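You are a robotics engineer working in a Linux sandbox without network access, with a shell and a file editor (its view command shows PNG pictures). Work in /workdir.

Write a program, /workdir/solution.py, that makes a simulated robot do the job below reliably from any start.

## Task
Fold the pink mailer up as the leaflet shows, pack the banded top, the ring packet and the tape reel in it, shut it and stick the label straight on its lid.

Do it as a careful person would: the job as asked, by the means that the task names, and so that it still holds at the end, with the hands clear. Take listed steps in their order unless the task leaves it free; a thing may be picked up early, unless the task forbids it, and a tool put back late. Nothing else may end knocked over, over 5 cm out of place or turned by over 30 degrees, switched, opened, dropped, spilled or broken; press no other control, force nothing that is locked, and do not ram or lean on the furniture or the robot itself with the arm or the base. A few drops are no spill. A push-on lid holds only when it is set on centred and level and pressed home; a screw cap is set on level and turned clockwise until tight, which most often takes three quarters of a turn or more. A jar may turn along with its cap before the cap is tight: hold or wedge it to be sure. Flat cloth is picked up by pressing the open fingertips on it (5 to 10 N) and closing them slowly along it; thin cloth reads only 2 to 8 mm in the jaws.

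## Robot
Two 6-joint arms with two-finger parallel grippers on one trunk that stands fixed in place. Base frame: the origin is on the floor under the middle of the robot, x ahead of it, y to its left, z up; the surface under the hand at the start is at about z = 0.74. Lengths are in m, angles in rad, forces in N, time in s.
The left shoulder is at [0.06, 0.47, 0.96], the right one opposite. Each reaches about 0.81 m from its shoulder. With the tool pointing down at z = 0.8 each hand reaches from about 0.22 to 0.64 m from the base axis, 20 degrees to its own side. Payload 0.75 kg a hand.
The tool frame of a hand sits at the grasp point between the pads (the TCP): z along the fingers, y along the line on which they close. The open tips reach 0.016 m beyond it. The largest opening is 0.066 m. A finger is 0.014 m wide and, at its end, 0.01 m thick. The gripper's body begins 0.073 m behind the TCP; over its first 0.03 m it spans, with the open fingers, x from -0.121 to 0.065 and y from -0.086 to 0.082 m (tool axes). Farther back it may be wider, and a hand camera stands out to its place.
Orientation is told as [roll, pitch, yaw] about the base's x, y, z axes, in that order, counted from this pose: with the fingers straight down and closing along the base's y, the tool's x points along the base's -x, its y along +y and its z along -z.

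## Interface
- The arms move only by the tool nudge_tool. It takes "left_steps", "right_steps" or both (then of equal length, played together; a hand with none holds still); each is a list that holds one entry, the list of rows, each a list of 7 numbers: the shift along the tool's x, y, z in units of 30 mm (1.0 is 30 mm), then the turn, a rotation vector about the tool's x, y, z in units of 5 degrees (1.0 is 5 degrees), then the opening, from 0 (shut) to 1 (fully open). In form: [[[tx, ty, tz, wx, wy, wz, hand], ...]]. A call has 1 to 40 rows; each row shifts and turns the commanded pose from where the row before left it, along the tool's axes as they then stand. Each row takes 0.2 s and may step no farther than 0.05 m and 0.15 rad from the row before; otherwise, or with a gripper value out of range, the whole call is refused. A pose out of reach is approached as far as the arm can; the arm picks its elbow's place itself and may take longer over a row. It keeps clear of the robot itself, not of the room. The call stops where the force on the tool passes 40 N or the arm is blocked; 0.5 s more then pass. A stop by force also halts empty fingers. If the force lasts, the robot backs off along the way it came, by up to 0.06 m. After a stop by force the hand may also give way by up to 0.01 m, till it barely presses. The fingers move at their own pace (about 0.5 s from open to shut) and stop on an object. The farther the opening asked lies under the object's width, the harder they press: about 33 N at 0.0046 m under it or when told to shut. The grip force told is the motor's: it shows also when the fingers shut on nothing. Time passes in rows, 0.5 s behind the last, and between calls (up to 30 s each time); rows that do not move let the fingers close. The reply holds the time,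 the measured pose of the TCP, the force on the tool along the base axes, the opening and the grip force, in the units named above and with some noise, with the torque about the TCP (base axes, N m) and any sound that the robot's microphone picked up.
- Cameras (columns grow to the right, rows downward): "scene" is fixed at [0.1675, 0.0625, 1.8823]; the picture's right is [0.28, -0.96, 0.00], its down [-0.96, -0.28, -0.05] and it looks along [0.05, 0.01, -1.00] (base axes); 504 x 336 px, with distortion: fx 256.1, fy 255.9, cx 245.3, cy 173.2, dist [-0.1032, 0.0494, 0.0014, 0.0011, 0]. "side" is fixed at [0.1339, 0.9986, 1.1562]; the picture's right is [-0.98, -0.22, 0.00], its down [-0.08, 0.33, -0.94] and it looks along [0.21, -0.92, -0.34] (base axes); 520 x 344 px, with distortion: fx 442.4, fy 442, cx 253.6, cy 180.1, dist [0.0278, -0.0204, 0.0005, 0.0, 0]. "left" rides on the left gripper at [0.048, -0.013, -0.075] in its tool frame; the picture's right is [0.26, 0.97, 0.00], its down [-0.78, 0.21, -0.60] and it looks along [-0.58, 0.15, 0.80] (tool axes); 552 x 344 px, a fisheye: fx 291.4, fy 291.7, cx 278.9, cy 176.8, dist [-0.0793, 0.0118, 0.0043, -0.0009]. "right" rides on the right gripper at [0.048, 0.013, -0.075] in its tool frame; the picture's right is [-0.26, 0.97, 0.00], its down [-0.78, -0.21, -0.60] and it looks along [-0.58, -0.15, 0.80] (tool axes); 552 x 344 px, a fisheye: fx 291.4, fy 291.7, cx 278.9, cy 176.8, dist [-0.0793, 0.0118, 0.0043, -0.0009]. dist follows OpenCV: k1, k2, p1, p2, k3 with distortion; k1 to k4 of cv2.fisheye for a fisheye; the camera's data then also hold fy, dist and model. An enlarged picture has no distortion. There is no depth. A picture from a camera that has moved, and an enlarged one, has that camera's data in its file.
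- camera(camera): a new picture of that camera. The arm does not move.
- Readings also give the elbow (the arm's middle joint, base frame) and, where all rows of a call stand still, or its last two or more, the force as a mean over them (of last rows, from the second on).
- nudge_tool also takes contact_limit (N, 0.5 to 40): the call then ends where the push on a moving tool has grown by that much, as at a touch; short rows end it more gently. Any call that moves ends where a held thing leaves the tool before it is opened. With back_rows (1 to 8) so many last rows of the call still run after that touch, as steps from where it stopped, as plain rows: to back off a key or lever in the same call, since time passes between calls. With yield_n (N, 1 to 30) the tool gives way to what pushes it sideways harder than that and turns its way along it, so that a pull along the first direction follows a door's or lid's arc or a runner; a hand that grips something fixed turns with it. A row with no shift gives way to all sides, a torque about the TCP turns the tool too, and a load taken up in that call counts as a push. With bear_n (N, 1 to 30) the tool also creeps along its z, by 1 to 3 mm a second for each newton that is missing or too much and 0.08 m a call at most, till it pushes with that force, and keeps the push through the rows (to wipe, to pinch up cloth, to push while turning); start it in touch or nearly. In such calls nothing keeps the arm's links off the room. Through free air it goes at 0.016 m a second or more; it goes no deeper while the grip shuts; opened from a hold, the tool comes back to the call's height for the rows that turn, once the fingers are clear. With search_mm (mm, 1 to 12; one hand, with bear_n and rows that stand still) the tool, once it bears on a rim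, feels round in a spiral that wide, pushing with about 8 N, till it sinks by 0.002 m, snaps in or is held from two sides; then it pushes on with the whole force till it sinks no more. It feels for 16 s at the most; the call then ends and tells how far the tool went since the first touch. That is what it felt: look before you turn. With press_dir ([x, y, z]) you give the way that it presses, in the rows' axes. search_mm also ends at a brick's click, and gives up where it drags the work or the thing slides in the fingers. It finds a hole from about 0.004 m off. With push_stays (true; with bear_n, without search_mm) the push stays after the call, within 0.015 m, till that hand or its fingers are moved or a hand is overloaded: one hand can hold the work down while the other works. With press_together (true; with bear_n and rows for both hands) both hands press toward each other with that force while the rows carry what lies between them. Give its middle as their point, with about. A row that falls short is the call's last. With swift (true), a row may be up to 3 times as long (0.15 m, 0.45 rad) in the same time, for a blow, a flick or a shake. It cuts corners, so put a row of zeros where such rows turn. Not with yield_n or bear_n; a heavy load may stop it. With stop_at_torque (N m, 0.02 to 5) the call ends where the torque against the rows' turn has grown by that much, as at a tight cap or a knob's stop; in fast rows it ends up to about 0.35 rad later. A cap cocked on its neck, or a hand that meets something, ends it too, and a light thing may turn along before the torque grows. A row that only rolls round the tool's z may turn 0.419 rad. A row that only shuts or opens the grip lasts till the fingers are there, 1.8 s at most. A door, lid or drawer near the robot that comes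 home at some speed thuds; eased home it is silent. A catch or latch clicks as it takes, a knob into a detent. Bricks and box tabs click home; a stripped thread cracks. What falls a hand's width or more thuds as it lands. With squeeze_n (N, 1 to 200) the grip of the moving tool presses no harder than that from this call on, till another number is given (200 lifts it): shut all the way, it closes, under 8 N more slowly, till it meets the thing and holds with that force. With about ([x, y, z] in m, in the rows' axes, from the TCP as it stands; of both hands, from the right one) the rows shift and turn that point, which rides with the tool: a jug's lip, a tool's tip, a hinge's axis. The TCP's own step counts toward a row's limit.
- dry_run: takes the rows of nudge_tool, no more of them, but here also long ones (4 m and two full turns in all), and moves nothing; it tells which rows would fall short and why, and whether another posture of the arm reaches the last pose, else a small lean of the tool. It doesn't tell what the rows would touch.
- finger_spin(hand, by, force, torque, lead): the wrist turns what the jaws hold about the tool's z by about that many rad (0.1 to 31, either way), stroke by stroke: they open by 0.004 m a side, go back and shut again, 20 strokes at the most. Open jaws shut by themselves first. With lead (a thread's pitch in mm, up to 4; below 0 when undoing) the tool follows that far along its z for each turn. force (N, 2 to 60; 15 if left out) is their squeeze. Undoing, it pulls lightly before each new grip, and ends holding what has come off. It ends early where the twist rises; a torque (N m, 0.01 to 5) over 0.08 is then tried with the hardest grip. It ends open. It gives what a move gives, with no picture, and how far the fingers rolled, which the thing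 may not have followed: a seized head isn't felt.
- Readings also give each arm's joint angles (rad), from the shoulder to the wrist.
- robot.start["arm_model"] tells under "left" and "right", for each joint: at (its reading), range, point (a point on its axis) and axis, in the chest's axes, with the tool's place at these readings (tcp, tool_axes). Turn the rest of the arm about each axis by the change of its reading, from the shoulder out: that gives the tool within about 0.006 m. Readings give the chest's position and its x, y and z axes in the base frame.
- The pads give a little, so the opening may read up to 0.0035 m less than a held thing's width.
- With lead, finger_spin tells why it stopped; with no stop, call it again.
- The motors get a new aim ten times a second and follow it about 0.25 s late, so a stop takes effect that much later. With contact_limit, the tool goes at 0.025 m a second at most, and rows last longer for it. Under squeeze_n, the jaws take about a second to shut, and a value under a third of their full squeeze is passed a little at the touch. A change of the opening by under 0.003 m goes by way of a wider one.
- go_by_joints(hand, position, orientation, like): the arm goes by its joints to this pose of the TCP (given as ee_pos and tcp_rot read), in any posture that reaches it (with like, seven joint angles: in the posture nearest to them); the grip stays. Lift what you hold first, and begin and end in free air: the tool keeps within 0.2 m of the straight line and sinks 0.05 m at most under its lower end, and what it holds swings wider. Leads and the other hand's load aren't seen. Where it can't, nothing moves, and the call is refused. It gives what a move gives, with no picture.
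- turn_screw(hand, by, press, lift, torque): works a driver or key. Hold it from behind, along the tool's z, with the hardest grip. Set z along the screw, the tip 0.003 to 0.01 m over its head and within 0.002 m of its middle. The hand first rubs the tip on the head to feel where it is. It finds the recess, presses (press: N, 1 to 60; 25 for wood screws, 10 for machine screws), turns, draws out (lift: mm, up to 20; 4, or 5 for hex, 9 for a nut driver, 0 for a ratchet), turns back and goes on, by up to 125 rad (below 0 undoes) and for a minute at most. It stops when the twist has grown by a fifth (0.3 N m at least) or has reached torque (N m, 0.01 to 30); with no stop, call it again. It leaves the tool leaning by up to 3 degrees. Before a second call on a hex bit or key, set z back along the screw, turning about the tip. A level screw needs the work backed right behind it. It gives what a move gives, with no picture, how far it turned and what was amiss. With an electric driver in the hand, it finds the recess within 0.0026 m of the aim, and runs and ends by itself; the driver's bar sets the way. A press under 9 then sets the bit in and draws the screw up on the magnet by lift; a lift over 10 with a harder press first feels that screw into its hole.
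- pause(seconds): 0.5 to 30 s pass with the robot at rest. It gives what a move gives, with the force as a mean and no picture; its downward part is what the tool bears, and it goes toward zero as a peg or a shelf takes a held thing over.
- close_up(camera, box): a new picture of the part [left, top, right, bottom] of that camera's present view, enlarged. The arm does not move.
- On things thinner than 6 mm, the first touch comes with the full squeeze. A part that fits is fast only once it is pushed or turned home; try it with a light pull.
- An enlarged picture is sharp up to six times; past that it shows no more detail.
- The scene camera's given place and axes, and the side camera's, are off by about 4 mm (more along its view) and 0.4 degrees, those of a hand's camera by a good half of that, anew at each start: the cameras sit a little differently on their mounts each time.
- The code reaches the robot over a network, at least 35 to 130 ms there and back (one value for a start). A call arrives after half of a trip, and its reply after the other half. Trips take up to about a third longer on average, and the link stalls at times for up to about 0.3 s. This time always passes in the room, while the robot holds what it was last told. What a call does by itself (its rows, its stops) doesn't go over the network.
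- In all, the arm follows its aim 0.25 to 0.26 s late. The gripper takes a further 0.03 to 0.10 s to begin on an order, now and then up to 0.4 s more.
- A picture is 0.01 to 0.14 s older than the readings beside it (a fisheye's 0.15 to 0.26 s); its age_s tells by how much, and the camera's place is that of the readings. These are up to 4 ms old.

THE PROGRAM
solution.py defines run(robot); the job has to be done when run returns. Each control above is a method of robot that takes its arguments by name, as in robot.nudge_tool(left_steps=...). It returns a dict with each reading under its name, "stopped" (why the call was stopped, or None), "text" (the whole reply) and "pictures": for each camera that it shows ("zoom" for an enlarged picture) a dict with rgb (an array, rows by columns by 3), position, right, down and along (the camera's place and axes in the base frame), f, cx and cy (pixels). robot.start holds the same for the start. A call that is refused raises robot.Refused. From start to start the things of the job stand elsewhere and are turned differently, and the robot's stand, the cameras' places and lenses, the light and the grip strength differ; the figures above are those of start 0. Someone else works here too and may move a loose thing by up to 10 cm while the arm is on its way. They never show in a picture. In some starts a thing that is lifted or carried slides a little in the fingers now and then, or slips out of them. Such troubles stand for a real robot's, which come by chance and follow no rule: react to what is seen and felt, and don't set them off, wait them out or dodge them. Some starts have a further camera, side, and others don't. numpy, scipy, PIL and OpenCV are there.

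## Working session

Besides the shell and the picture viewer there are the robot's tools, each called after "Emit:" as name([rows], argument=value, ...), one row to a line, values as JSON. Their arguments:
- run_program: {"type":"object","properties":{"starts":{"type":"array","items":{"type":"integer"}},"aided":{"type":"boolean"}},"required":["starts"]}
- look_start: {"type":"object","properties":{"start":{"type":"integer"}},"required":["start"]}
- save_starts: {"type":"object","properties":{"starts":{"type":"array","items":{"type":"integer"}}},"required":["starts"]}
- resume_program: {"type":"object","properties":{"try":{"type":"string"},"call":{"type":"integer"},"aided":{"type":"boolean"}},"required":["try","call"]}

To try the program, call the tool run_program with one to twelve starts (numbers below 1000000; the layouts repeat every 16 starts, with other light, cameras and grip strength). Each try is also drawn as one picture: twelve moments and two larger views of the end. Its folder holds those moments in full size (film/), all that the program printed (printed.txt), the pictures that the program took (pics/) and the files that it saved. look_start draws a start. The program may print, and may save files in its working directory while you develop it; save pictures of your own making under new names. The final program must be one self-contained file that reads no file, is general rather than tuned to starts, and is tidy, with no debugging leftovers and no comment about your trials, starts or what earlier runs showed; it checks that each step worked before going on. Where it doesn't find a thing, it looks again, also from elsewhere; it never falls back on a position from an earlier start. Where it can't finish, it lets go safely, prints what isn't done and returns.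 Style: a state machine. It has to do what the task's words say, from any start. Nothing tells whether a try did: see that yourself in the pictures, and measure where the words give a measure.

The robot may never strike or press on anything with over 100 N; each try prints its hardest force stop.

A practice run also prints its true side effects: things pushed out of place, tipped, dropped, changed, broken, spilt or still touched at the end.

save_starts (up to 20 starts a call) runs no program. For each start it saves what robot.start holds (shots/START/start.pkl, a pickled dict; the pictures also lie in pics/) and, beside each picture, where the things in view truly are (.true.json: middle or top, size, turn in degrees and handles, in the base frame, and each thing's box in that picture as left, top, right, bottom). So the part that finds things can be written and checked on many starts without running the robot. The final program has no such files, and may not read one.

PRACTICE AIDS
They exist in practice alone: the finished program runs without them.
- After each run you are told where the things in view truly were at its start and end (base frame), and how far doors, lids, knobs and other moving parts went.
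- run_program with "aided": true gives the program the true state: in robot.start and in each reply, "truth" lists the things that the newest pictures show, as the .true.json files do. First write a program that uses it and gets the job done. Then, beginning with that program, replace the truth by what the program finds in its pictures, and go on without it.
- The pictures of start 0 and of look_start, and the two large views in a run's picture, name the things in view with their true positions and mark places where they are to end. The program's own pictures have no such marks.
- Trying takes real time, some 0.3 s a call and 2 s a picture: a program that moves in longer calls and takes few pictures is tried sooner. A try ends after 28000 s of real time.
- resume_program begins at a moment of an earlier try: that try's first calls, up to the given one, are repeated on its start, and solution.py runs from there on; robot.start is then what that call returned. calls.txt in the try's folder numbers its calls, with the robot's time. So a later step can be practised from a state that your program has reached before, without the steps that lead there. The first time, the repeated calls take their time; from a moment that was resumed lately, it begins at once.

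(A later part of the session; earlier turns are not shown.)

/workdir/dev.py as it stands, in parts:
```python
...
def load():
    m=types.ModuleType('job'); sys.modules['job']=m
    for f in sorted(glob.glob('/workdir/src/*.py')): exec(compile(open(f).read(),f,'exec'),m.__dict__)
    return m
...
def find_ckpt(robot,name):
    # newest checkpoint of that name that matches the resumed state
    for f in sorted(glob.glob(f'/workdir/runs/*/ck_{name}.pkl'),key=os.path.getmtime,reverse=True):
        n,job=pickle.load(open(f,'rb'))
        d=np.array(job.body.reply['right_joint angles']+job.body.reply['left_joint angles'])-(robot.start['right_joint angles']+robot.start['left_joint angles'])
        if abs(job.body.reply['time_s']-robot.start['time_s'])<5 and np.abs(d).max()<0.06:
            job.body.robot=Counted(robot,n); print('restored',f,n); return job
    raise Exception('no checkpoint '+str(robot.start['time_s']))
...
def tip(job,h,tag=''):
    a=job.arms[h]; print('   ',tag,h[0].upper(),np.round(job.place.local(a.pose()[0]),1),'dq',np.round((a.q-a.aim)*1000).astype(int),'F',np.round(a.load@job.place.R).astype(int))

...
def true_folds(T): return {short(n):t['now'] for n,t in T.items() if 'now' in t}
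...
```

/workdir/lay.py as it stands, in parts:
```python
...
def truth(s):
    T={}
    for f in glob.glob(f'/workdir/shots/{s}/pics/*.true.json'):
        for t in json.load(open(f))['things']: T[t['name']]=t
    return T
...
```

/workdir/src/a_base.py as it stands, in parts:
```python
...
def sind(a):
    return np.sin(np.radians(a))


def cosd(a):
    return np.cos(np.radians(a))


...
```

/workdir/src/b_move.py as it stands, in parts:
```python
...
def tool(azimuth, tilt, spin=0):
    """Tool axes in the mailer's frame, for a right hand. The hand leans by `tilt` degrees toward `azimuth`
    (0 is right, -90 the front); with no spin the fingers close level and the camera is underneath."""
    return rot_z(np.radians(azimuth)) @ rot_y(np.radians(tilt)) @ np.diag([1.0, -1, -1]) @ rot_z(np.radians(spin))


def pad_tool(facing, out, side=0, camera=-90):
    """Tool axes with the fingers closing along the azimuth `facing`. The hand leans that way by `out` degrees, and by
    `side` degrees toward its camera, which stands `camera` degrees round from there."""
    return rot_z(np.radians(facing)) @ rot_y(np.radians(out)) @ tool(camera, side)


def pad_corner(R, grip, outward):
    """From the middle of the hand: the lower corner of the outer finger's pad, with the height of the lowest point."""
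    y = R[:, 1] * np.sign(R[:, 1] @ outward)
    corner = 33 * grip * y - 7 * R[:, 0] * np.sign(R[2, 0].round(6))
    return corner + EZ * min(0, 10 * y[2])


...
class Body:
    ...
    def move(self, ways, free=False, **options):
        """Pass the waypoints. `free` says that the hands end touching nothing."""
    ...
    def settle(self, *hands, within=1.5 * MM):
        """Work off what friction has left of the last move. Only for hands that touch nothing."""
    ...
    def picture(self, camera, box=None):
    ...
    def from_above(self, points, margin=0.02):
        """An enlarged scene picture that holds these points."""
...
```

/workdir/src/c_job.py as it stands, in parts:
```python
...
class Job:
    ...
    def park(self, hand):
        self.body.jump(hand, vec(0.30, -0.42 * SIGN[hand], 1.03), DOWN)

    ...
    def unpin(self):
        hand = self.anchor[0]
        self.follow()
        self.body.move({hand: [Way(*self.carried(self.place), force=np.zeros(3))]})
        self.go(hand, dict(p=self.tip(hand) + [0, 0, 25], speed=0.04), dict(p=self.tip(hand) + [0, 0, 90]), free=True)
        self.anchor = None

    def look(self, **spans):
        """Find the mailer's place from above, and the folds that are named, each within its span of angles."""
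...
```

```bash
cd /workdir; cat src/c_job.py; cat dev.py; cat solution.py
```

```text
# ---------------------------------------------------------------- the job

def other(hand):
    return "left" if hand == "right" else "right"


class Job:
    def __init__(self, robot):
        self.body = Body(robot)
        self.arms = self.body.arms
        self.place = None
        self.anchor = None
        self.folds = {}

    # -- poses in the mailer's frame, written for the right hand; the left hand's are their mirror images

    def way(self, hand, p=None, R=None, force=None, place=None, **rest):
        place = place or self.place
        mirror = np.diag([SIGN[hand], 1.0, 1.0])
        return Way(None if p is None else place.at(mirror @ p),
                   None if R is None else place.R @ mirror @ R @ np.diag([1.0, SIGN[hand], 1.0]),
                   force=None if force is None else place.R @ mirror @ force, **rest)

    def tip(self, hand):
        return self.place.local(self.arms[hand].pose()[0]) * [SIGN[hand], 1, 1]

    def go(self, hand, *ways, free=False, **options):
        self.body.move({hand: [self.way(hand, **w) for w in ways]}, free, **options)

    def fly(self, hand, p, R, like=None):
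        way = self.way(hand, p, R)
        self.body.jump(hand, way.p, way.R, like)

    def park(self, hand):
        self.body.jump(hand, vec(0.30, -0.42 * SIGN[hand], 1.03), DOWN)

    # -- finding and calibrating

    def limber(self):
        """Move both hands up, down, out and in through free air, to learn their joints' friction."""
        def pose(hand, x, y, z):
            return [Way(vec(x, -y * SIGN[hand], z), DOWN, speed=0.1)]

        for point in ((0.36, 0.26, 0.93), (0.36, 0.26, 0.96), (0.40, 0.21, 0.96), (0.40, 0.21, 0.92), (0.36, 0.26, 0.94),
                      (0.39, 0.22, 0.92), (0.39, 0.22, 0.96), (0.35, 0.27, 0.96), (0.35, 0.27, 0.92), (0.30, 0.42, 1.03)):
            self.body.move({hand: pose(hand, *point) for hand in HANDS}, free=True)

    def survey(self):
        body = self.body
        for hand in HANDS:
            self.park(hand)
        self.limber()
        rough = find_blank(body.picture("scene"))
        if rough is None:
            raise Trouble("the flat mailer was not found")
        above = body.from_above(rough.at(blank_outline()[0]))
        self.place = fit_blank(above, rough)
        views = []
        square = Place(self.place.x[0], self.place.x[1], 0)
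        for hand in HANDS:
            for k, (u, v, w, azimuth, tilt, spin) in enumerate((
                    (80, -10, 150, -60, 20, 30), (40, 60, 110, -80, 35, 0), (90, 40, 100, 20, 30, 80),
                    (110, 0, 140, -30, 10, -30), (70, -20, 90, -70, 30, -70), (30, 30, 130, -30, 35, -20))):
                way = self.way(hand, vec(u, v, w), tool(azimuth, tilt, spin), place=square, speed=0.12)
                try:
                    if k == 0:
                        body.jump(hand, way.p, way.R)
                    body.move({hand: [way, Way(rows=2)]}, free=True)
                except Trouble as e:
                    print(hand, k, e)
                    continue
                view = body.picture(hand)
                weight = locate_camera(view, self.place)
                if weight is not None:
                    views.append((view, weight))
            self.park(hand)
        self.place, rms = calibrate(body, self.place, views)
        print("calibrated", len(views), round(rms, 2), self.place.x, [np.round(a.lag[:, 1:3].ravel() * 1000, 1) for a in self.arms.values()])
        P, N = blank_outline()
        P, N = self.place.at(P), N @ self.place.R.T
        for reach in (14, 6, 3):
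            seen, edge, normal = above.match_outline(P, N, reach)
            fit = least_squares(lambda x: np.r_[((above.project(P[seen], turn(x[:3]) @ above.told[0], above.told[1] + x[3:]) - edge) * normal).sum(1), x / 0.005],
                                body.scene_error, loss="soft_l1", f_scale=0.5, x_scale=0.01)
            body.scene_error = fit.x
            body.correct(above)
        body.scene.camera = "scene"
        body.correct(body.scene)

    # -- holding the card down

    def pin(self, hand, p, R, grip, force):
        """Stand the fingertips on the flat card."""
        self.fly(hand, p + [0, 0, 90], R)
        self.go(hand, dict(p=p + [0, 0, 10], R=R, grip=grip), free=True)
        self.body.settle(hand)
        self.go(hand, dict(p=p, speed=0.02), dict(force=vec(0, 0, -force)))
        self.anchor = (hand, self.place, *self.arms[hand].pose())

    def follow(self):
        """The card has gone where the hand that pins it has."""
        hand, place, p0, R0 = self.anchor
        p1, R1 = self.arms[hand].pose()
        yaw = turn_of(R1 @ R0.T)[2]
        self.place = Place(*(p1 + rot_z(yaw) @ (place.origin - p0))[:2], place.x[2] + yaw)

    def carried(self, goal):
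        """The pose of the pinning hand that has the card at `goal`."""
        _, place, p0, R0 = self.anchor
        return goal.at(place.local(p0)), goal.R @ place.R.T @ R0

    def slide(self, x, y):
        """Drag the mailer there with the hand that pins it."""
        hand, goal = self.anchor[0], Place(x, y, self.place.x[2])
        pull = 3 * unit(goal.origin - self.place.origin)
        self.body.move({hand: [Way(force=pull - 10 * EZ), Way(*self.carried(goal), speed=0.05), Way(force=-10 * EZ)]})
        self.follow()

    def square_up(self, goal, u=95, R=tool(0, 15, 90)):
        """Drag the mailer to a place, with the shut fingers of each hand on its side flaps, u mm from the middle."""
        for _ in range(6):
            miss = goal.x - self.place.x
            print("  square", np.round(miss * [1000, 1000, 57.3], 1))
            if np.abs(miss / [0.008, 0.012, 0.05]).max() < 1:
                return
            start, end = self.place, Place(*goal.x[:2], self.place.x[2] + np.clip(miss[2], -0.36, 0.36))
            stance = start if self.folds else Place(np.clip(start.x[0], 0.29, 0.35), start.x[1], 0)

            def stand(height, place=start, **rest):
                ways = {h: self.way(h, vec(u, 0, height), R, place=stance, **rest) for h in HANDS}
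                return {h: Way(place.at(start.local(w.p)), place.R @ start.R.T @ w.R, 0, w.force, w.speed)
                        for h, w in ways.items()}

            def both(*steps, free=False):
                self.body.move({h: [s[h] for s in steps] for h in HANDS}, free)

            for hand, way in stand(90).items():
                if np.linalg.norm(turn_of(way.R.T @ self.arms[hand].pose()[1])) > 0.5:
                    self.body.jump(hand, way.p, way.R)
            both(stand(90, speed=0.15), stand(12), free=True)
            both(stand(2, speed=0.03), stand(2, force=-7 * EZ))
            both(*[stand(2, Place(*x), speed=0.05) for x in np.linspace(start.x, end.x, 4)[1:]])
            both(stand(2, end, force=0 * EZ), stand(40, end))
            self.place = end
            self.look(**{name: (a - 12, a + 6) for name, a in self.folds.items() if name in ("front", "back") and a > 5})
        raise Trouble("the mailer could not be squared up")

    def unpin(self):
        hand = self.anchor[0]
        self.follow()
        self.body.move({hand: [Way(*self.carried(self.place), force=np.zeros(3))]})
        self.go(hand, dict(p=self.tip(hand) + [0, 0, 25], speed=0.04), dict(p=self.tip(hand) + [0, 0, 90]), free=True)
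        self.anchor = None

    def look(self, **spans):
        """Find the mailer's place from above, and the folds that are named, each within its span of angles."""
        spans = {name.replace("_", " "): span for name, span in spans.items()}
        view = self.body.from_above(np.r_[rim_points(self.place, self.folds, self.body.scene.t),
                                          self.place.at(blank_outline()[0])])
        place, folds = self.place, dict(self.folds)
        for reaches in ((20, 10, 5), (6, 4, 3)):
            for name, (low, high) in spans.items():
                folds[name] = scan_fold([view], place, folds, name, np.arange(low, high + 1, 3))
            place, folds, doubt, n = fit_mailer([view], place, folds, list(spans), reaches)
        print("  look", np.round((place.x - self.place.x) * [1000, 1000, 57.3], 1), n,
              {k: "%.1f+-%.1f" % (folds[k], doubt[k]) for k in spans})
        self.place, self.folds = place, folds
        if self.anchor:
            self.anchor = (self.anchor[0], place, *self.arms[self.anchor[0]].pose())

    def point(self, panel, uv, folds=None):
        """Where a point of a panel is, for the right hand's side, with these folds."""
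        R, t = panel_frames(self.folds if folds is None else folds)[panel]
        return R @ vec(*uv, CARD / 2) + t

    def edge_ways(self, crease, panel, edge, facing, R, grip, push, angle, start=None):
        """Waypoints that lay the outer finger's pad against the edge of a panel that lies on the table, lift it by
        friction about a crease and, once it is steep, take it deeper between the fingers."""
        outward = vec(cosd(facing), sind(facing), 0)
        start = vec(*edge, -1) - pad_corner(R, grip, outward)
        ways = [dict(p=start, force=push - 4 * EZ, rows=3), dict(force=push - EZ, rows=2)]
        for a in [2, 6, *np.linspace(12, angle, int(angle / 7))]:
            shift = self.point(panel, edge, {crease: a}) - self.point(panel, edge, {})
            ways.append(dict(p=start + shift + R[:, 2] * np.interp(a, [42, 70], [0, 18]), speed=0.06,
                             force=panel_frames({crease: a})[panel][0] @ push * np.interp(a, [20, 45, 60], [1, 0.6, 0])))
        return ways

    def lift_edge(self, hand, facing, R, grip, ways):
        """Come down beside an edge and pass these waypoints, while the other hand braces the card against the push.
        Gives the force with which that hand held the card before."""
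        beside = ways[0]["p"] + 5 * vec(cosd(facing), sind(facing), 0)
        self.go(hand, dict(p=beside + 10 * EZ, R=R, grip=grip), free=True)
        self.body.settle(hand)
        self.go(hand, dict(p=beside, speed=0.02), dict(force=-4 * EZ))
        ways = [self.way(hand, **w) for w in ways]
        hold = self.arms[other(hand)].force
        self.body.move({hand: ways, other(hand): [Way(force=hold - 0.4 * w.force * [1, 1, 0]) for w in ways]})
        return hold

    def let_go(self, hand, hold, *points):
        """Take a hand off the card by way of some points, and end the other hand's bracing."""
        self.body.move({hand: [self.way(hand, p, force=np.zeros(3)) for p in points], other(hand): [Way(force=hold)]})

    # -- the back and front walls

    def pin_flap(self):
        self.pin("left", vec(205, 0, 3.5), tool(0, 8, 180), 0.8, 16)

    def catch_back(self):
        """Lift the lid and the back wall off the table."""
        self.park("right")
        self.pin("left", vec(0, -18, 6), tool(0, 33), 0, 14)
        self.look(back=(0, 30))
        R = pad_tool(69.7, 8, 20)
        ways = self.edge_ways("back", "right wing", (88, 204.4), 69.7, R, 0.7, -5 * vec(cosd(68), sind(68), 0), 64)
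        self.fly("right", ways[0]["p"] + 90 * EZ, R)
        hold = self.lift_edge("right", 69.7, R, 0.7, ways)
        snap(self, "back")
        self.folds["back"] = 25
        self.let_go("right", hold, self.tip("right") + [15, 40, -15], vec(150, 150, 170), vec(210, 100, 170))
        self.slide(0.35, self.place.x[1])
        self.unpin()
        self.look(back=(0, 45))

    def crease_back(self, angle):
        """Take the lid between the open fingers from the side and fold the back wall over to this angle."""
        def fork(a):
            R, grip = tool(0, 60, np.interp(a, [10, 146], [80, -35])), np.interp(a, [100, 150], [1, 0.5])
            p = against(R, {"back": a}, ["lid"], (60, np.interp(a, [30, 100], [171, 151])), -1, grip)
            return dict(p=np.maximum(p, [-np.inf, -np.inf, 41]), R=R, grip=grip)

        rest = self.folds["back"]
        entry = fork(rest - 10)
        self.fly("right", vec(200, 100, 200), entry["R"], vec(0.5, 0.8, 1.6, -1.6, -0.9, 2.2))
        self.go("right", dict(entry, p=entry["p"] + [95, 0, 30]), dict(entry, p=entry["p"] + [90, 0, 0]),
                dict(entry, speed=0.05), free=True)
        self.folds["back"] = angle
        self.go("right", *[fork(a) for a in np.linspace(rest, angle, 14)], free=True)
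        snap(self, "over", ("side", "scene"))
        self.body.call("pause", seconds=20)
        self.folds["back"] = 80
        leave = fork(68)
        self.go("right", *[fork(a) for a in np.linspace(angle, 68, 7)[1:]], free=True)
        self.go("right", dict(p=leave["p"] - 110 * leave["R"][:, 2]), free=True)

    def catch_front(self):
        """Lift the front wall off the table."""
        self.park("right")
        self.pin("left", vec(10, -4, 6), tool(-18, 26, -108), 0, 14)
        self.look(front=(0, 30))
        R = pad_tool(-90, 8, 18, 90)
        ways = self.edge_ways("front", "front", (58, -121.3), -90, R, 0.6, 6 * vec(-0.3, 0.95, 0), 72)
        self.fly("right", ways[0]["p"] + 90 * EZ, R)
        hold = self.lift_edge("right", -90, R, 0.6, ways)
        snap(self, "front")
        self.folds["front"] = 35
        self.let_go("right", hold, self.tip("right") + [10, -35, 0], vec(120, -100, 110), vec(190, -100, 150))
        self.unpin()
        self.look(front=(0, 70))

    def crease_front(self, angle):
        """Push the front wall over to this angle."""
        def push(a):
            R = pad_tool(-90, np.interp(a, [30, 110], [10, 32]), 12, 90)
            if a < 65:
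                p = self.point("front", (35, -121.3), {"front": a}) + 17 * R[:, 2] - pad_corner(R, 0.5, -EY)
            else:
                p = against(R, {"front": a}, ["front"], (30, -104), 1, 0.5)
            return dict(p=p, R=R, grip=0.5, speed=0.06)

        rest = self.folds["front"]
        entry = push(rest)
        self.fly("right", entry["p"] + [0, -8, 80], entry["R"])
        self.go("right", dict(entry, p=entry["p"] + [0, -8, 30]), dict(entry, p=entry["p"] + [0, -8, 0]), free=True)
        self.folds["front"] = angle
        self.go("right", *[push(a) for a in np.linspace(rest, angle, 12)], free=True)
        snap(self, "over", ("side", "scene"))
        self.body.call("pause", seconds=20)
        self.folds["front"] = 80
        leave = push(68)
        self.go("right", *[push(a) for a in np.linspace(angle, 68, 7)[1:]], dict(p=leave["p"] - 50 * leave["R"][:, 2]),
                dict(p=vec(190, -100, 150)), free=True)
# development harness: loads src/*.py into one module, checkpoints, snapshots
import sys,types,glob,pickle,os,json
def load():
    m=types.ModuleType('job'); sys.modules['job']=m
    for f in sorted(glob.glob('/workdir/src/*.py')): exec(compile(open(f).read(),f,'exec'),m.__dict__)
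    return m
J=load(); globals().update({k:v for k,v in J.__dict__.items() if not k.startswith('__')})
np.set_printoptions(precision=3,suppress=True,linewidth=200)
class Counted:
    def __init__(s,robot,n=0): s._r=robot; s.n=n; s.start=robot.start; s.Refused=robot.Refused; s.truth={}
    def __getattr__(s,k):
        f=getattr(s._r,k)
        def g(**a):
            s.n+=1
            r=f(**a)
            for t in r.get('truth',[]): s.truth[t['name']]=dict(t,n=s.n)
            for l in r['text'].split('\n'):
                if 'sound' in l or 'heard' in l or 'short' in l: print('  [%d] %s'%(s.n,l))
            if 'left_force' in r:
                with open('log.txt','a') as o: o.write('%d %s t=%.1f '%(s.n,k,r['time_s'])+' '.join('%s p%s F%s w%.1f'%(h[0],np.round(np.array(r[h+'_ee_pos'])*1000).astype(int),np.round(r[h+'_force']).astype(int),r[h+'_width']*1000) for h in HANDS)+'\n')
            if r['stopped']: print('  [%d] STOP'%s.n,r['stopped'])
            return r
        return g
def ckpt(job,name):
    r=job.body.robot; job.body.robot=None
    pickle.dump((r.n,job),open(f'ck_{name}.pkl','wb')); job.body.robot=r
    print(f'== checkpoint {name}: call {r.n}, t={job.body.reply["time_s"]}')
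def restore(robot,path):
    n,job=pickle.load(open(path,'rb')); job.body.robot=Counted(robot,n); return job
def find_ckpt(robot,name):
    # newest checkpoint of that name that matches the resumed state
    for f in sorted(glob.glob(f'/workdir/runs/*/ck_{name}.pkl'),key=os.path.getmtime,reverse=True):
        n,job=pickle.load(open(f,'rb'))
        d=np.array(job.body.reply['right_joint angles']+job.body.reply['left_joint angles'])-(robot.start['right_joint angles']+robot.start['left_joint angles'])
        if abs(job.body.reply['time_s']-robot.start['time_s'])<5 and np.abs(d).max()<0.06:
            job.body.robot=Counted(robot,n); print('restored',f,n); return job
    raise Exception('no checkpoint '+str(robot.start['time_s']))
SN=[0]
def snap(job,tag,cams=('side',),centre=(0,20,70),half=150,truth=True):
    b=job.body; SN[0]+=1
    cams=[c for c in cams if c!='side' or getattr(job,'has_side',True)]
    for c in cams:
        if c=='side':
            if not hasattr(b,'side_view'): b.side_view=b.picture('side')
            v=b.side_view; P=job.place.at(centre); q=v.project(P); h=half*MM*v.data['f']/np.linalg.norm(P-v.t)
            v=b.picture('side',[max(0,q[0]-1.5*h),max(0,q[1]-h),min(519,q[0]+1.5*h),min(343,q[1]+h)])
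        elif c=='scene': v=b.from_above(job.place.at(np.array(centre)+np.array([[1,1,0],[-1,1,0],[1,-1,0],[-1,-1,0]])*half*0.8))
        else: v=b.picture(c)
        cv2.imwrite(f's{SN[0]:02d}_{tag}_{c}.png',v.rgb[:,:,::-1]); 
        vv=View.__new__(View); vv.__dict__={k:x for k,x in v.__dict__.items() if k not in('light','pink','evidence')}
        pickle.dump((vv,job.place.x,{h:(a.q,a.width) for h,a in job.arms.items()},dict(b.robot.truth),b.robot.n),open(f's{SN[0]:02d}_{tag}_{c}.pkl','wb'))
    state(job,f'{SN[0]:02d} {tag}',len(cams) if truth else 0)
def state(job,tag,k=0):
    b=job.body; T=b.robot.truth; s=''
    if k:
        for n,t in sorted(T.items()):
            if t['n']>b.robot.n-k and 'now' in t and abs(t['now'])>0.5: s+=' %s=%d'%(''.join(w[0] for w in n.split()[2:]).upper(),round(t['now']))
        m=T.get('pink mailer')
        if m and m['n']>b.robot.n-k: s+=' | box %s yaw %.1f tilt %s'%(np.round(job.place.local(m['centre'])).astype(int),m['yaw']+90-np.degrees(job.place.x[2]),m['tilt'])
    print(f'[{b.robot.n}] {tag}:',' '.join('%s%s e%s F%s w%.0f'%(h[0].upper(),np.round(job.place.local(a.pose()[0])).astype(int),np.round(b.error(h)@job.place.R/MM).astype(int),np.round(a.load@job.place.R).astype(int),a.width/MM) for h,a in job.arms.items() if a.pose()[0][2]<1.0).replace('  ',' ').replace('  ',' '),s)

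def tip(job,h,tag=''):
    a=job.arms[h]; print('   ',tag,h[0].upper(),np.round(job.place.local(a.pose()[0]),1),'dq',np.round((a.q-a.aim)*1000).astype(int),'F',np.round(a.load@job.place.R).astype(int))

import clear
JOB=[None]; LAST=[{}]
_plan=Body.plan
def plan(self,ways):
    steps=_plan(self,ways); job=JOB[0]
    if job is not None and job.place is not None and not getattr(job,'nocheck',0):
        n=max(map(len,steps.values())); res={}; f0,f1=LAST[0],dict(job.folds)
        for i in sorted(set(np.linspace(0,n-1,min(n,6)).astype(int))):
            t=(i+1)/n; f={k:f0.get(k,0)*(1-t)+f1.get(k,0)*t for k in {*f0,*f1}}
            clear.check(job,{h:steps[h][i][:2] if h in steps else (a.q,a.grip) for h,a in self.arms.items()},f,res)
        LAST[0]=f1; r=clear.report(res,6)
        if r: print('  [%d] near: %s'%(self.robot.n+1,r))
    return steps
def watch(job): JOB[0]=job; LAST[0]=dict(job.folds); Body.plan=plan; return job

def short(n): return n.replace('pink mailer ','').replace(' wall top',' top').replace(' wall','').replace('tuck flap','tuck').replace('lid wing','wing')
def true_folds(T): return {short(n):t['now'] for n,t in T.items() if 'now' in t}
def reload_view(f):
    vv,px,Q,T,n=pickle.load(open(f,'rb')); v=View(dict(vv.data,rgb=vv.rgb)); v.R,v.t=vv.R,vv.t; v.camera=vv.camera
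    return v,Place(*px),T
def overlay(v,place,folds,scale=1):
    im=cv2.resize(v.rgb[:,:,::-1].copy(),None,fx=scale,fy=scale,interpolation=cv2.INTER_CUBIC)
    for q in v.project(rim_points(place,folds,v.t)):
        if abs(q).max()<3000: cv2.circle(im,tuple(np.round((q+0.5)*scale-0.5).astype(int).tolist()),1 if scale>1 else 0,(0,255,0),-1)
    return im

J.snap=snap
def run_view(job,path):
    d=json.load(open(path[:-4]+'.json')); v=View(dict(d,rgb=cv2.imread(path)[:,:,::-1].copy())); v.camera='scene'; job.body.correct(v); return v
import sys; sys.path.insert(0,'/workdir')
from dev import *
def run(robot):
    job=find_ckpt(robot,'square')
    b=job.body; h='right'; l='left'; a=job.arms[h]
    rng=np.random.default_rng(1)
    def trials(name,edge,facing,R,grip,P,n,lift):
        hold=job.arms[l].force; out=vec(cosd(facing),sind(facing),0)
        start0=vec(*edge,-1)-pad_corner(R,grip,out)
        job.fly(h,start0+[0,0,100],R)
        for k in range(n):
            start=start0+out*rng.uniform(-1,3)
            job.go(h,dict(p=start+5*out+10*EZ,R=R,grip=grip),free=True); b.settle(h)
            job.go(h,dict(p=start+5*out,speed=0.02),dict(force=-4*EZ))
            t=lambda:' (%.1f %.1f)'%((job.tip(h)-start0)@out,(job.tip(h)-start0)[2])
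            s=name+t(); push=-P*out
            def both(*ways):
                ways=[job.way(h,**w) for w in ways]
                b.move({h:ways,l:[Way(force=hold-0.4*w.force*[1,1,0]) for w in ways]})
            both(dict(p=start-2*out,force=1.2*push-4*EZ,rows=3),dict(force=1.2*push-2*EZ,rows=3)); s+=t()
            both(dict(p=start+2.5*EZ,force=push,rows=2),dict(p=start+lift*EZ-0.4*out,force=push)); s+=t()
            b.picture('right'); T=b.robot.truth['pink mailer '+name]
            print(s,'up %.1f'%((T['centre'][2]-0.7413)*1000) if T['n']==b.robot.n else '?')
            b.move({h:[job.way(h,start+(lift+4)*EZ+out*8,force=0*EZ)],l:[Way(force=hold)]})
        job.go(h,dict(p=start+100*EZ))
    job.park(h); job.pin(l,vec(0,-5,6),tool(0,33),0,14); job.look()
    trials('right lid wing',(88,204.4),69.7,pad_tool(69.7,8,20),0.8,7,8,18)
    trials('right inner wall',(232.8,-25),0,pad_tool(0,8,0),0.8,6,5,14)
    job.unpin(); job.square_up(Place(0.41,job.place.x[1],0))
    job.park(h); job.pin(l,vec(10,5,6),tool(0,33),0,14); job.look()
    trials('front wall',(58,-121.3),-90,pad_tool(-90,8,18,90),0.8,7,8,9)
```

View /workdir/start0/pics/000_scene.png

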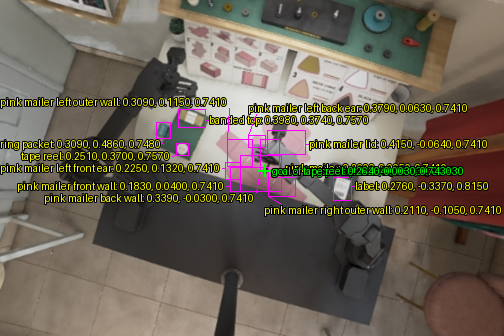

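View /workdir/start0/pics/000_side.png

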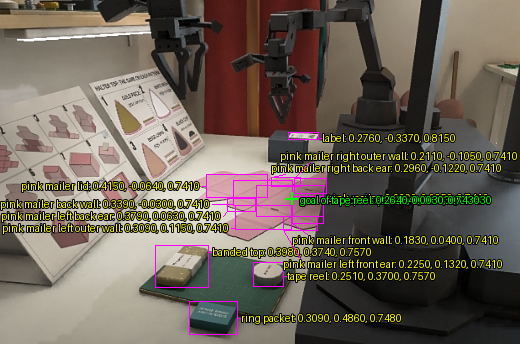

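```bash
cd /workdir; cat clear.py kq.py sh.py mont.py; ls runs | tail -20; ls shots; cat shots/5/pics/*scene*.true.json | head -c 5000
```

```text
# dev only: clearance of planned moves against panels, table, plate and the other hand
import numpy as np, cv2, sys
J=sys.modules['job']
def box(x,y,z,s=12):
    g=[np.linspace(a,b,max(2,int(abs(b-a)/s)+2)) for a,b in (x,y,z)]
    P=np.stack(np.meshgrid(*g),-1).reshape(-1,3)
    on=sum((P[:,i]==g[i][0])|(P[:,i]==g[i][-1]) for i in range(3))>0
    return P[on]
FIX={'rail':box((-30,30),(-84,84),(-117,-89)),'cam':box((35,66),(-30,30),(-115,-88)),'brk':box((-121,-35),(-25,25),(-160,-113)),'wrist':box((-32,32),(-32,32),(-245,-115))}
def parts(arm,q,grip):
    p,R,pts,_=arm.chain(q); g=grip*33; F=[]
    for z in np.arange(28,89,6):
        w=min(28,7+21*z/66); t=min(26,max(10,0.45*z))
        F+=[(x,s*(g+y),-z) for x in(-w,0,w) for s in(-1,1) for y in ((0,) if x else (0,t))]
    out={k:v*1e-3@R.T+p for k,v in dict(FIX,fing=np.array(F)).items()}
    d=J.unit(pts[2]-pts[3]); a=J.unit(np.cross(d,[0,0,1.])); b=np.cross(d,a)
    out['fore']=np.array([pts[3]+d*s+0.03*(a*np.cos(k)+b*np.sin(k)) for s in np.arange(0,0.3,0.02) for k in np.arange(0,6.28,0.785)])
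    return out
def seg_dist(P,poly):
    A=np.array(poly,float); B=np.roll(A,-1,0); D=B-A
    t=np.clip(((P[:,None]-A)*D).sum(2)/((D*D).sum(1)+1e-9),0,1); d=np.linalg.norm(P[:,None]-A-t[...,None]*D,axis=2).min(1)
    c=((A[:,1]>P[:,None,1])!=(B[:,1]>P[:,None,1]))&(P[:,None,0]<D[:,0]*(P[:,None,1]-A[:,1])/(D[:,1]+1e-12)+A[:,0])
    return np.where(c.sum(1)%2,0,d)
def check(job,Q,folds,res):
    S={h:parts(job.arms[h],*Q[h]) for h in Q}
    def note(k,d): res[k]=min(res.get(k,1e9),d)
    fr=J.panel_frames(folds)
    for h,ps in S.items():
        for k,P in ps.items():
            note((h[0],k,'table'),(P[:,2].min()-0.74)*1e3)
            note((h[0],k,'plate'),np.maximum(P[:,0]-0.18,P[:,2]-0.833).min()*1e3)
            L=job.place.local(P)
            if np.abs(L).max(1).min()>300: continue
            for n,(R,t) in fr.items():
                X=(L-t)@R; near=np.abs(X[:,2]-1.35)<20
                if near.any(): note((h[0],k,n),np.hypot(seg_dist(X[near,:2],J.PANELS[n][3]),X[near,2]-1.35).min()-1.35)
    from scipy.spatial import cKDTree
    for k,P in S['left'].items():
        T=cKDTree(P)
        for k2,P2 in S['right'].items(): note(('l',k,'R'+k2),T.query(P2,distance_upper_bound=0.1)[0].min()*1e3-18)
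def report(res,limit=8):
    return ' '.join('%s:%s-%s=%.0f'%(*k,d) for k,d in sorted(res.items(),key=lambda x:x[1]) if d<limit)
# offline: joint angles along a list of poses
import sys; sys.path.insert(0,'/workdir')
from dev import *
def offline(path):
    n,job=pickle.load(open(path,'rb')); return job
def show(job,h,ws,near=None):
    a=job.arms[h]; q=vec(1,0.5,1.5,0,1,0) if near is None else near
    lo,hi=Arm.LOW.copy(),Arm.HIGH.copy(); Arm.LOW=lo-9; Arm.HIGH=hi+9
    for w in ws:
        W=job.way(h,**w); q1=a.solve(W.p,W.R,q)
        print(np.round(w['p']).astype(int),None if q1 is None else (np.round(q1,2),'LIMIT' if (q1<lo).any() or (q1>hi).any() else ''))
        if q1 is not None: q=q1
    Arm.LOW,Arm.HIGH=lo,hi
# montage of the snapshots of the newest run:  sh.py cols scale [pattern] [run]
import sys,glob,os
from mont import mont
D=sys.argv[4] if len(sys.argv)>4 else max(glob.glob('/workdir/runs/*'),key=os.path.getmtime)
pat=sys.argv[3] if len(sys.argv)>3 else 's*'
F=sorted(sum([glob.glob(f'{D}/{p}.png') for p in pat.split(',')],[])); print(D,len(F))
mont(F,'/workdir/v/a.png',int(sys.argv[1]),float(sys.argv[2]))
import cv2,numpy as np,sys,os
def mont(files,out,cols=3,scale=1.0):
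    L=[cv2.imread(f) if isinstance(f,str) else f for f in files]
    L=[cv2.resize(l,None,fx=scale,fy=scale,interpolation=cv2.INTER_CUBIC if scale>1 else cv2.INTER_AREA) for l in L]
    for l,f in zip(L,files):
        if isinstance(f,str):
            cv2.putText(l,os.path.basename(f)[:-4],(3,14),0,0.5,(0,0,0),3);cv2.putText(l,os.path.basename(f)[:-4],(3,14),0,0.5,(0,255,255),1)
    rows=[]
    W=max(l.shape[1] for l in L)
    for i in range(0,len(L),cols):
        r=L[i:i+cols]; H=max(l.shape[0] for l in r)
        o=np.zeros((H,W*cols,3),np.uint8)
        for j,l in enumerate(r): o[:l.shape[0],j*W:j*W+l.shape[1]]=l
        rows.append(o)
    cv2.imwrite(out,np.vstack(rows))
if __name__=='__main__':
    mont(sys.argv[3:],'/workdir/v/a.png',int(sys.argv[1]),float(sys.argv[2]))
020_start5
021_start12
021_start5
022_start5
023_start5
024_start5
025_start5
026_start5
027_start5
028_start5
029_start5
030_start5
031_start5
032_start5
033_start5
034_start5
035_start5
036_start5
037_start5
038_start5
0
1
10
11
12
13
14
15
2
3
4
5
6
7
8
9
{"time_s": 0.0, "things": [{"name": "pink mailer", "centre": [0.334, 0.048, 0.741], "size": [0.166, 0.098, 0.003], "yaw": -101.0, "tilt": 0, "foot_top_z": [0.74, 0.743], "box": [244, 163, 293, 194]}, {"name": "banded top", "centre": [0.447, 0.372, 0.757], "size": [0.115, 0.05, 0.017], "yaw": -83.0, "tilt": 0, "foot_top_z": [0.749, 0.766], "box": [154, 147, 189, 168]}, {"name": "pink mailer inside", "top": [0.338, 0.047, 0.743], "size": [0.122, 0.071], "yaw": -101.0}, {"name": "ring packet", "centre": [0.372, 0.389, 0.757], "size": [0.058, 0.042, 0.016], "yaw": -95.0, "tilt": 0, "foot_top_z": [0.749, 0.765], "box": [160, 173, 178, 187]}, {"name": "tape reel", "centre": [0.304, 0.341, 0.757], "size": [0.05, 0.05, 0.016], "yaw": -87.0, "tilt": 0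, "foot_top_z": [0.749, 0.765], "box": [177, 190, 193, 205]}, {"name": "label", "centre": [0.325, -0.325, 0.815], "size": [0.06, 0.085, 0.0], "yaw": -90.0, "tilt": 0, "foot_top_z": [0.814, 0.816], "box": [373, 148, 394, 170]}, {"name": "small green board", "centre": [0.378, 0.369, 0.744], "size": [0.15, 0.22, 0.009], "yaw": -87.0, "tilt": 0, "foot_top_z": [0.74, 0.749], "box": [152, 143, 202, 213]}, {"name": "pink mailer left inner wall", "centre": [0.373, 0.243, 0.741], "handles": [[0.378, 0.271, 0.741]], "moves": "turns", "axis": [0.98, -0.2, 0.0], "pivot": [0.366, 0.208, 0.741], "now": 0.0, "shut_open": [90.0, 0.0], "box": [200, 162, 223, 188]}, {"name": "pink mailer left wall top", "centre": [0.365, 0.205, 0.741], "moves": "turns", "axis": [0.98, -0.2, 0.0], "pivot": [0.364, 0.201, 0.741], "now": 0.0, "shut_open": [90.0, 0.0], "box": [221, 162, 225, 188]}, {"name": "pink mailer right outer wall", "centre": [0.31, -0.07, 0.741], "moves": "turns", "axis": [-0.98, 0.2, 0.0], "pivot": [0.317, -0.034, 0.741], "now": -0.0, "shut_open": [90.0, 0.0], "box": [293, 165, 315, 195]}, {"name": "pink mailer right front ear", "centre": [0.232, -0.035, 0.741], "handles": [[0.232, -0.051, 0.741]], "moves": "turns", "axis": [-0.98, 0.2, 0.0], "pivot": [0.234, -0.014, 0.741], "now": -0.0, "shut_open": [90.0, 0.0], "box": [292, 195, 306, 214]}, {"name": "pink mailer right wall top", "centre": [0.302, -0.109, 0.741], "moves": "turns", "axis": [-0.98, 0.2, 0.0], "pivot": [0.303, -0.105, 0.741], "now": 0.0, "shut_open": [90.0, 0.0], "box": [315, 179, 317, 194]}, {"name": "pink mailer front wall", "centre": [0.25, 0.065, 0.741], "moves": "turns", "axis": [0.2, 0.98, 0.0], "pivot": [0.286, 0.058, 0.741], "now": -0.0, "shut_open": [90.0, 0.0], "box": [244, 191, 292, 215]}, {"name": "pink mailer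 left outer wall", "centre": [0.357, 0.166, 0.741], "moves": "turns", "axis": [0.98, -0.2, 0.0], "pivot": [0.35, 0.13, 0.741], "now": -0.0, "shut_open": [90.0, 0.0], "box": [222, 161, 246, 191]}, {"name": "pink mailer right back ear", "centre": [0.396, -0.068, 0.741], "handles": [[0.39, -0.082, 0.741]], "moves": "turns", "axis": [-0.98, 0.2, 0.0], "pivot": [0.403, -0.047, 0.741], "now": 0.0, "shut_open": [90.0, 0.0], "box": [293, 146, 305, 161]}, {"name": "pink mailer right inner wall", "centre": [0.295, -0.147, 0.741], "handles": [[0.289, -0.175, 0.741]], "moves": "turns", "axis": [-0.98, 0.2, 0.0], "pivot": [0.302, -0.112, 0.741], "now": 0.0, "shut_open": [90.0, 0.0], "box": [316, 177, 338, 194]}]}
```

```bash
cd /workdir; cat runs/038_start5/printed.txt | cut -c1-150; sed -n 6,30p runs/038_start5/log.txt
```

```text
restored /workdir/runs/021_start5/ck_square.pkl 52
  look [ 2.   0.5 -0.8] 311 {}
right lid wing (7.0 -0.5) (-1.0 0.3) (-28.6 14.2) up 0.7
right lid wing (7.6 -1.2) (-1.0 0.1) (-29.5 18.8) up 0.7
right lid wing (7.9 -1.1) (-0.9 0.3) (-26.1 17.6) up 0.7
right lid wing (9.4 -0.9) (-0.5 -0.4) (-24.6 18.6) up 0.7
right lid wing (5.2 -0.9) (-0.6 0.6) (-37.5 19.3) up 0.7
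right lid wing (5.2 -0.9) (-0.8 0.8) (-1.7 17.2) up 12.7
right lid wing (8.7 -1.1) (-0.8 0.8) (-14.2 18.0) up 0.7
right lid wing (6.3 -1.5) (-1.2 -0.5) (-31.7 20.5) up 0.7
right inner wall (7.0 0.6) (0.6 0.4) (0.6 13.1) up 7.7
right inner wall (3.3 -0.0) (0.3 0.6) (0.1 11.4) up 7.7
right inner wall (7.7 0.2) (5.9 0.4) (0.4 12.7) up 8.7
right inner wall (4.2 0.1) (1.2 0.3) (0.4 13.0) up 9.7
right inner wall (3.1 0.3) (1.8 0.2) (0.7 10.7) up 7.7
  square [103.5   0.    2.1]
  look [-6.9 -1.7  0.8] 279 {}
  square [ 6.9  1.7 -0.8]
  look [ 0.1 -0.5  0.1] 343 {}
front wall (6.3 0.2) (-1.5 0.0) (-1.4 5.1) up 2.7
front wall (4.0 -0.6) (-1.3 -0.3) (-2.4 9.1) up 4.7
front wall (4.9 -1.0) (-2.4 -0.3) (-2.8 7.3) up 3.7
front wall (5.1 -0.7) (-2.8 -0.6) (-3.6 8.9) up 4.7
front wall (5.8 -0.3) (-4.1 -0.2) (-3.8 7.4) up 3.7
front wall (4.4 -0.2) (-3.5 -0.1) (-3.8 7.2) up 3.7
front wall (5.7 -0.4) (-4.4 -0.6) (-4.4 7.9) up 3.7
front wall (7.6 0.5) (-4.3 -0.4) (-7.6 9.0) up 0.7
59 go_by_joints t=83.3 l p[290  34 757] F[-4  8 19] w0.4 r p[481 -56 869] F[-4 -4  1] w0.0
60 nudge_tool t=85.1 l p[290  34 757] F[-5  8 21] w0.4 r p[486 -59 771] F[-8 -6  3] w52.8
61 nudge_tool t=85.9 l p[290  34 757] F[-5  8 21] w0.4 r p[488 -57 772] F[-10  -7   2] w52.8
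62 nudge_tool t=87.2 l p[290  34 757] F[-4  7 20] w0.4 r p[489 -56 762] F[-10  -8  10] w51.7
63 nudge_tool t=89.0 l p[290  34 757] F[-8  7 20] w0.4 r p[480 -54 763] F[ 8 -2 -4] w54.6
64 nudge_tool t=90.1 l p[290  34 757] F[-6  6 20] w0.4 r p[458 -36 776] F[ 1  2 -5] w52.7
66 nudge_tool t=91.2 l p[290  34 757] F[-4  8 22] w0.4 r p[492 -61 781] F[-8 -7  2] w52.7
67 nudge_tool t=91.9 l p[290  34 757] F[-6  8 23] w0.4 r p[490 -62 770] F[1 0 3] w52.7
68 nudge_tool t=92.7 l p[290  34 757] F[-5  9 22] w0.4 r p[490 -59 771] F[11  9 -4] w52.7
69 nudge_tool t=93.5 l p[290  34 757] F[-5  9 22] w0.4 r p[490 -58 775] F[ 1  0 -5] w52.7
70 nudge_tool t=94.3 l p[290  34 757] F[-5 10 22] w0.4 r p[489 -58 773] F[11  9 -4] w52.7
71 nudge_tool t=95.6 l p[291  34 757] F[-4  7 21] w0.4 r p[488 -59 762] F[-7 -6 11] w52.0
72 nudge_tool t=97.4 l p[290  34 757] F[-8  8 21] w0.4 r p[480 -55 762] F[10 -1 -3] w54.0
73 nudge_tool t=98.5 l p[290  34 757] F[-6  8 20] w0.4 r p[459 -30 781] F[ 9  9 -5] w52.6
75 nudge_tool t=99.6 l p[290  34 757] F[-3  8 20] w0.4 r p[492 -59 784] F[-8 -6  2] w52.6
76 nudge_tool t=100.3 l p[290  34 757] F[-3  7 21] w0.4 r p[484 -56 772] F[2 1 3] w52.6
77 nudge_tool t=101.1 l p[290  34 757] F[-3  6 21] w0.4 r p[483 -57 769] F[-8 -6  2] w52.6
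78 nudge_tool t=101.8 l p[290  33 757] F[-3  6 21] w0.4 r p[486 -55 774] F[ 9  7 -5] w52.6
79 nudge_tool t=102.6 l p[291  33 757] F[-3  6 21] w0.4 r p[488 -58 773] F[-8 -5  2] w52.6
80 nudge_tool t=104.0 l p[291  33 757] F[-2  6 20] w0.4 r p[488 -58 762] F[-2 -3  7] w52.1
81 nudge_tool t=105.7 l p[290  33 757] F[-5  6 18] w0.4 r p[481 -56 763] F[16  0 -4] w54.4
82 nudge_tool t=106.9 l p[290  33 757] F[-2  2 18] w0.4 r p[461 -37 780] F[ 6  6 -5] w52.6
84 nudge_tool t=107.9 l p[290  33 757] F[-1  2 18] w0.4 r p[493 -60 785] F[-9 -7  2] w52.6
85 nudge_tool t=108.6 l p[290  33 757] F[ 0  1 18] w0.4 r p[493 -59 776] F[-1 -2  3] w52.6
86 nudge_tool t=109.4 l p[290  33 757] F[-1  0 18] w0.4 r p[489 -60 771] F[2 1 3] w52.6
```

```bash
cd /workdir; cat > solution.py <<'E'
import sys; sys.path.insert(0,'/workdir')
from dev import *
def run(robot):
    job=find_ckpt(robot,'square')
    b=job.body; h='right'; l='left'; a=job.arms[h]
    rng=np.random.default_rng(1)
    def trials(name,edge,facing,R,grip,P,n,lift,down=2,brace=0.4):
        hold=job.arms[l].force; out=vec(cosd(facing),sind(facing),0)
        start0=vec(*edge,-1)-pad_corner(R,grip,out)
        job.fly(h,start0+[0,0,100],R)
        for k in range(n):
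            start=start0+out*rng.uniform(-1,3)
            job.go(h,dict(p=start+5*out+10*EZ,R=R,grip=grip),free=True); b.settle(h)
            job.go(h,dict(p=start+5*out,speed=0.02),dict(force=-4*EZ))
            t=lambda:' (%.1f %.1f)'%((job.tip(h)-start0)@out,(job.tip(h)-start0)[2])
            s=name+t(); push=-P*out
            def both(*ways):
                ways=[job.way(h,**w) for w in ways]
                b.move({h:ways,l:[Way(force=hold-brace*w.force*[1,1,0]) for w in ways]})
            both(dict(p=start-2*out,force=1.2*push-4*EZ,rows=3),dict(force=1.2*push-down*EZ,rows=3)); s+=t()
            both(dict(p=start+2.5*EZ,force=push,rows=2),dict(p=start+lift*EZ-0.4*out,force=push)); s+=t()
            b.picture('right'); T=b.robot.truth['pink mailer '+name]
            print(s,'up %.1f'%((T['centre'][2]-0.7413)*1000) if T['n']==b.robot.n else '?')
            b.move({h:[job.way(h,start+(lift+4)*EZ+out*8,force=0*EZ)],l:[Way(force=hold)]})
        job.go(h,dict(p=start+100*EZ))
    job.park(h); job.pin(l,vec(0,-5,6),tool(0,33),0,14); job.look()
    for out,side,P in ((13,20,7),(8,0,7),(13,0,7),(8,20,10),(8,-15,7)):
        print(out,side,P)
        try: trials('right lid wing',(88,204.4),69.7,pad_tool(69.7,out,side),0.8,P,4,18)
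        except Trouble as e: print(e)
        job.park(h); job.look()
E
```

```text
(no output)
```

Emit:
resume_program(try="021_start5", call=52, aided=true)

```text
start 5: the program ran to its end; ended at 157 s after 79 calls; force stops 0; side effects: order box is still touched; picture: runs/039_start5/film.png
truly, at the start (base frame, m): pink mailer middle [0.334, 0.048, 0.741], turned -101.0 degrees; banded top middle [0.447, 0.372, 0.757], turned -83.0 degrees; pink mailer inside top [0.338, 0.047, 0.743], turned -101.0 degrees; ring packet middle [0.372, 0.389, 0.757], turned -95.0 degrees; tape reel middle [0.304, 0.341, 0.757], turned -87.0 degrees; label middle [0.325, -0.325, 0.815], turned -90.0 degrees; small green board middle [0.378, 0.369, 0.744], turned -87.0 degrees; pink mailer left inner wall middle [0.373, 0.243, 0.741], turned to 0.0 degrees (shut 90.0, open 0.0); pink mailer left wall top middle [0.365, 0.205, 0.741], turned to 0.0 degrees (shut 90.0, open 0.0); pink mailer right outer wall middle [0.31, -0.07, 0.741], turned to -0.0 degrees (shut 90.0, open 0.0); pink mailer right front ear middle [0.232, -0.035, 0.741], turned to -0.0 degrees (shut 90.0, open 0.0); pink mailer right wall top middle [0.302, -0.109, 0.741], turned to 0.0 degrees (shut 90.0, open 0.0); pink mailer front wall middle [0.25, 0.065, 0.741], turned to -0.0 degrees (shut 90.0, open 0.0); pink mailer left outer wall middle [0.357, 0.166, 0.741], turned to -0.0 degrees (shut 90.0, open 0.0); pink mailer right back ear middle [0.396, -0.068, 0.741], turned to 0.0 degrees (shut 90.0, open 0.0); pink mailer right inner wall middle [0.295, -0.147, 0.741], turned to 0.0 degrees (shut 90.0, open 0.0)
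truly, at the end (base frame, m): pink mailer middle [0.301, 0.025, 0.741], turned -91.0 degrees; banded top middle [0.447, 0.372, 0.757], turned -83.0 degrees; pink mailer inside top [0.305, 0.025, 0.743], turned -91.0 degrees; ring packet middle [0.372, 0.389, 0.757], turned -95.0 degrees; tape reel middle [0.304, 0.341, 0.757], turned -87.0 degrees; label middle [0.325, -0.325, 0.815], turned -90.0 degrees; pink mailer front wall middle [0.216, 0.027, 0.742], turned to 0.0 degrees (shut 90.0, open 0.0); pink mailer back wall middle [0.387, 0.023, 0.742], turned to 0.0 degrees (shut 90.0, open 0.0); pink mailer left outer wall middle [0.304, 0.145, 0.742], turned to 0.0 degrees (shut 90.0, open 0.0); pink mailer left front ear middle [0.22, 0.128, 0.742], turned to 0.1 degrees (shut 90.0, open 0.0); pink mailer right outer wall middle [0.298, -0.095, 0.742], turned to 0.1 degrees (shut 90.0, open 0.0); pink mailer left back ear middle [0.388, 0.124, 0.742], turned to 0.1 degrees (shut 90.0, open 0.0); pink mailer right front ear middle [0.215, -0.075, 0.742], turned to 0.0 degrees (shut 90.0, open 0.0); pink mailer right back ear middle [0.383, -0.079, 0.742], turned to 0.0 degrees (shut 90.0, open 0.0); pink mailer left wall top middle [0.305, 0.185, 0.742], turned to 0.1 degrees (shut 90.0, open 0.0); pink mailer right wall top middle [0.297, -0.135, 0.742], turned to 0.1 degrees (shut 90.0, open 0.0)
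truly, parts that move: pink mailer left inner wall turns from 90 (shut) to 0 (open) degrees: 0 at the start, 0 to 0 on the way, 0 at the end; pink mailer left wall top turns from 90 (shut) to 0 (open) degrees: 0 at the start, 0 to 0.1 on the way, 0.1 at the end; pink mailer right outer wall turns from 90 (shut) to 0 (open) degrees: -0 at the start, -0 to 0.1 on the way, 0.1 at the end; pink mailer right front ear turns from 90 (shut) to 0 (open) degrees: -0 at the start, -0 to -0 on the way, 0 at the end; pink mailer right wall top turns from 90 (shut) to 0 (open) degrees: 0 at the start, 0 to 0.1 on the way, 0.1 at the end; pink mailer front wall turns from 90 (shut) to 0 (open) degrees: -0 at the start, -0 to -0 on the way, 0 at the end; pink mailer left outer wall turns from 90 (shut) to 0 (open) degrees: -0 at the start, -0 to 0.1 on the way, 0 at the end; pink mailer right back ear turns from 90 (shut) to 0 (open) degrees: 0 at the start, 0 to 0 on the way, 0 at the end
restored /workdir/runs/021_start5/ck_square.pkl 52
  look [ 2.2  0.1 -0.8] 314 {}
13 20 7
right lid wing (8.3 -1.1) (-1.3 -0.1) (-30.8 18.8) up 0.7
right lid wing (9.0 -1.0) (-0.9 -0.5) (-31.1 19.2) up 0.7
right lid wing (5.4 -1.5) (-0.9 0.1) (-33.9 19.0) up 0.7
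right lid wing (7.2 -1.2) (-0.4 -0.1) (-29.8 20.2) up 0.7
  look [ 0.7 -1.3  0.2] 309 {}
8 0 7
the right hand cannot reach a pose it needs
  look [-0.2 -0.1  0. ] 306 {}
13 0 7
the right hand cannot reach a pose it needs
  look [-0.  0.  0.] 307 {}
8 20 10
right lid wing (6.9 -0.7) (-1.4 -0.5) (-46.9 18.0) up 0.7
right lid wing (4.6 -0.1) (-2.6 0.6) (-6.6 15.1) up 0.7
right lid wing (5.9 -0.8) (-2.1 1.2) (-47.4 17.0) up 0.7
right lid wing (6.3 -1.3) (-2.6 0.8) (-10.8 14.0) up 0.7
  look [-0.6 -0.8 -0.3] 306 {}
8 -15 7
the right hand cannot reach a pose it needs
  look [0.2 0.  0. ] 314 {}
```

```bash
cd /workdir; cat > solution.py <<'E'
import sys; sys.path.insert(0,'/workdir')
from dev import *
def run(robot):
    job=find_ckpt(robot,'square')
    b=job.body; h='right'; l='left'; a=job.arms[h]
    rng=np.random.default_rng(1)
    def trials(name,edge,facing,R,grip,P,n,lift,down=2,brace=0.4,fine=False):
        hold=job.arms[l].force; out=vec(cosd(facing),sind(facing),0)
        start0=vec(*edge,-1)-pad_corner(R,grip,out)
        job.fly(h,start0+[0,0,100],R)
        for k in range(n):
            start=start0+out*rng.uniform(-1,3)
            job.go(h,dict(p=start+5*out+10*EZ,R=R,grip=grip),free=True); b.settle(h)
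            job.go(h,dict(p=start+5*out,speed=0.02),dict(force=-4*EZ))
            t=lambda:' (%.1f %.1f)'%((job.tip(h)-start0)@out,(job.tip(h)-start0)[2])
            s=name+t(); push=-P*out
            def both(*ways):
                ways=[job.way(h,**w) for w in ways]
                b.move({h:ways,l:[Way(force=hold-brace*w.force*[1,1,0]) for w in ways]})
            both(dict(p=start-2*out,force=1.2*push-4*EZ,rows=3),dict(force=1.2*push-down*EZ,rows=3)); s+=t()
            if fine:
                for z in (0.5,1.5,2.5,3.5,5,7,10):
                    both(dict(p=start+z*EZ,force=push)); b.picture('right'); b.from_above(job.place.at([[130,280,0],[-130,280,0],[130,0,0],[-130,0,0]]))
                    f=true_folds(b.robot.truth); print('   ',z,t(),{k:f.get(k) for k in ('back','lid','right wing','tuck')},np.round(a.load@job.place.R))
            else:
                both(dict(p=start+2.5*EZ,force=push,rows=2),dict(p=start+lift*EZ-0.4*out,force=push)); s+=t()
            b.picture('right'); T=b.robot.truth['pink mailer '+name]
            print(s,'up %.1f'%((T['centre'][2]-0.7413)*1000) if T['n']==b.robot.n else '?')
            b.move({h:[job.way(h,start+(lift+4)*EZ+out*8,force=0*EZ)],l:[Way(force=hold)]})
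        job.go(h,dict(p=start+100*EZ))
    job.park(h); job.pin(l,vec(0,-5,6),tool(0,33),0,14); job.look()
    trials('right lid wing',(88,204.4),69.7,pad_tool(69.7,8,20),0.8,7,2,18,fine=True)
    job.park(h); job.unpin(); job.pin(l,vec(0,165,6),tool(0,33),0,14); job.look()
    trials('right lid wing',(135.2,175),0,pad_tool(0,8,0),0.8,6,4,8)
    job.park(h); job.unpin(); job.pin(l,vec(0,85,6),tool(0,33),0,14); job.look()
    trials('right back ear',(124,82),0,pad_tool(0,8,0),0.8,6,4,6)
E
```

```text
(no output)
```

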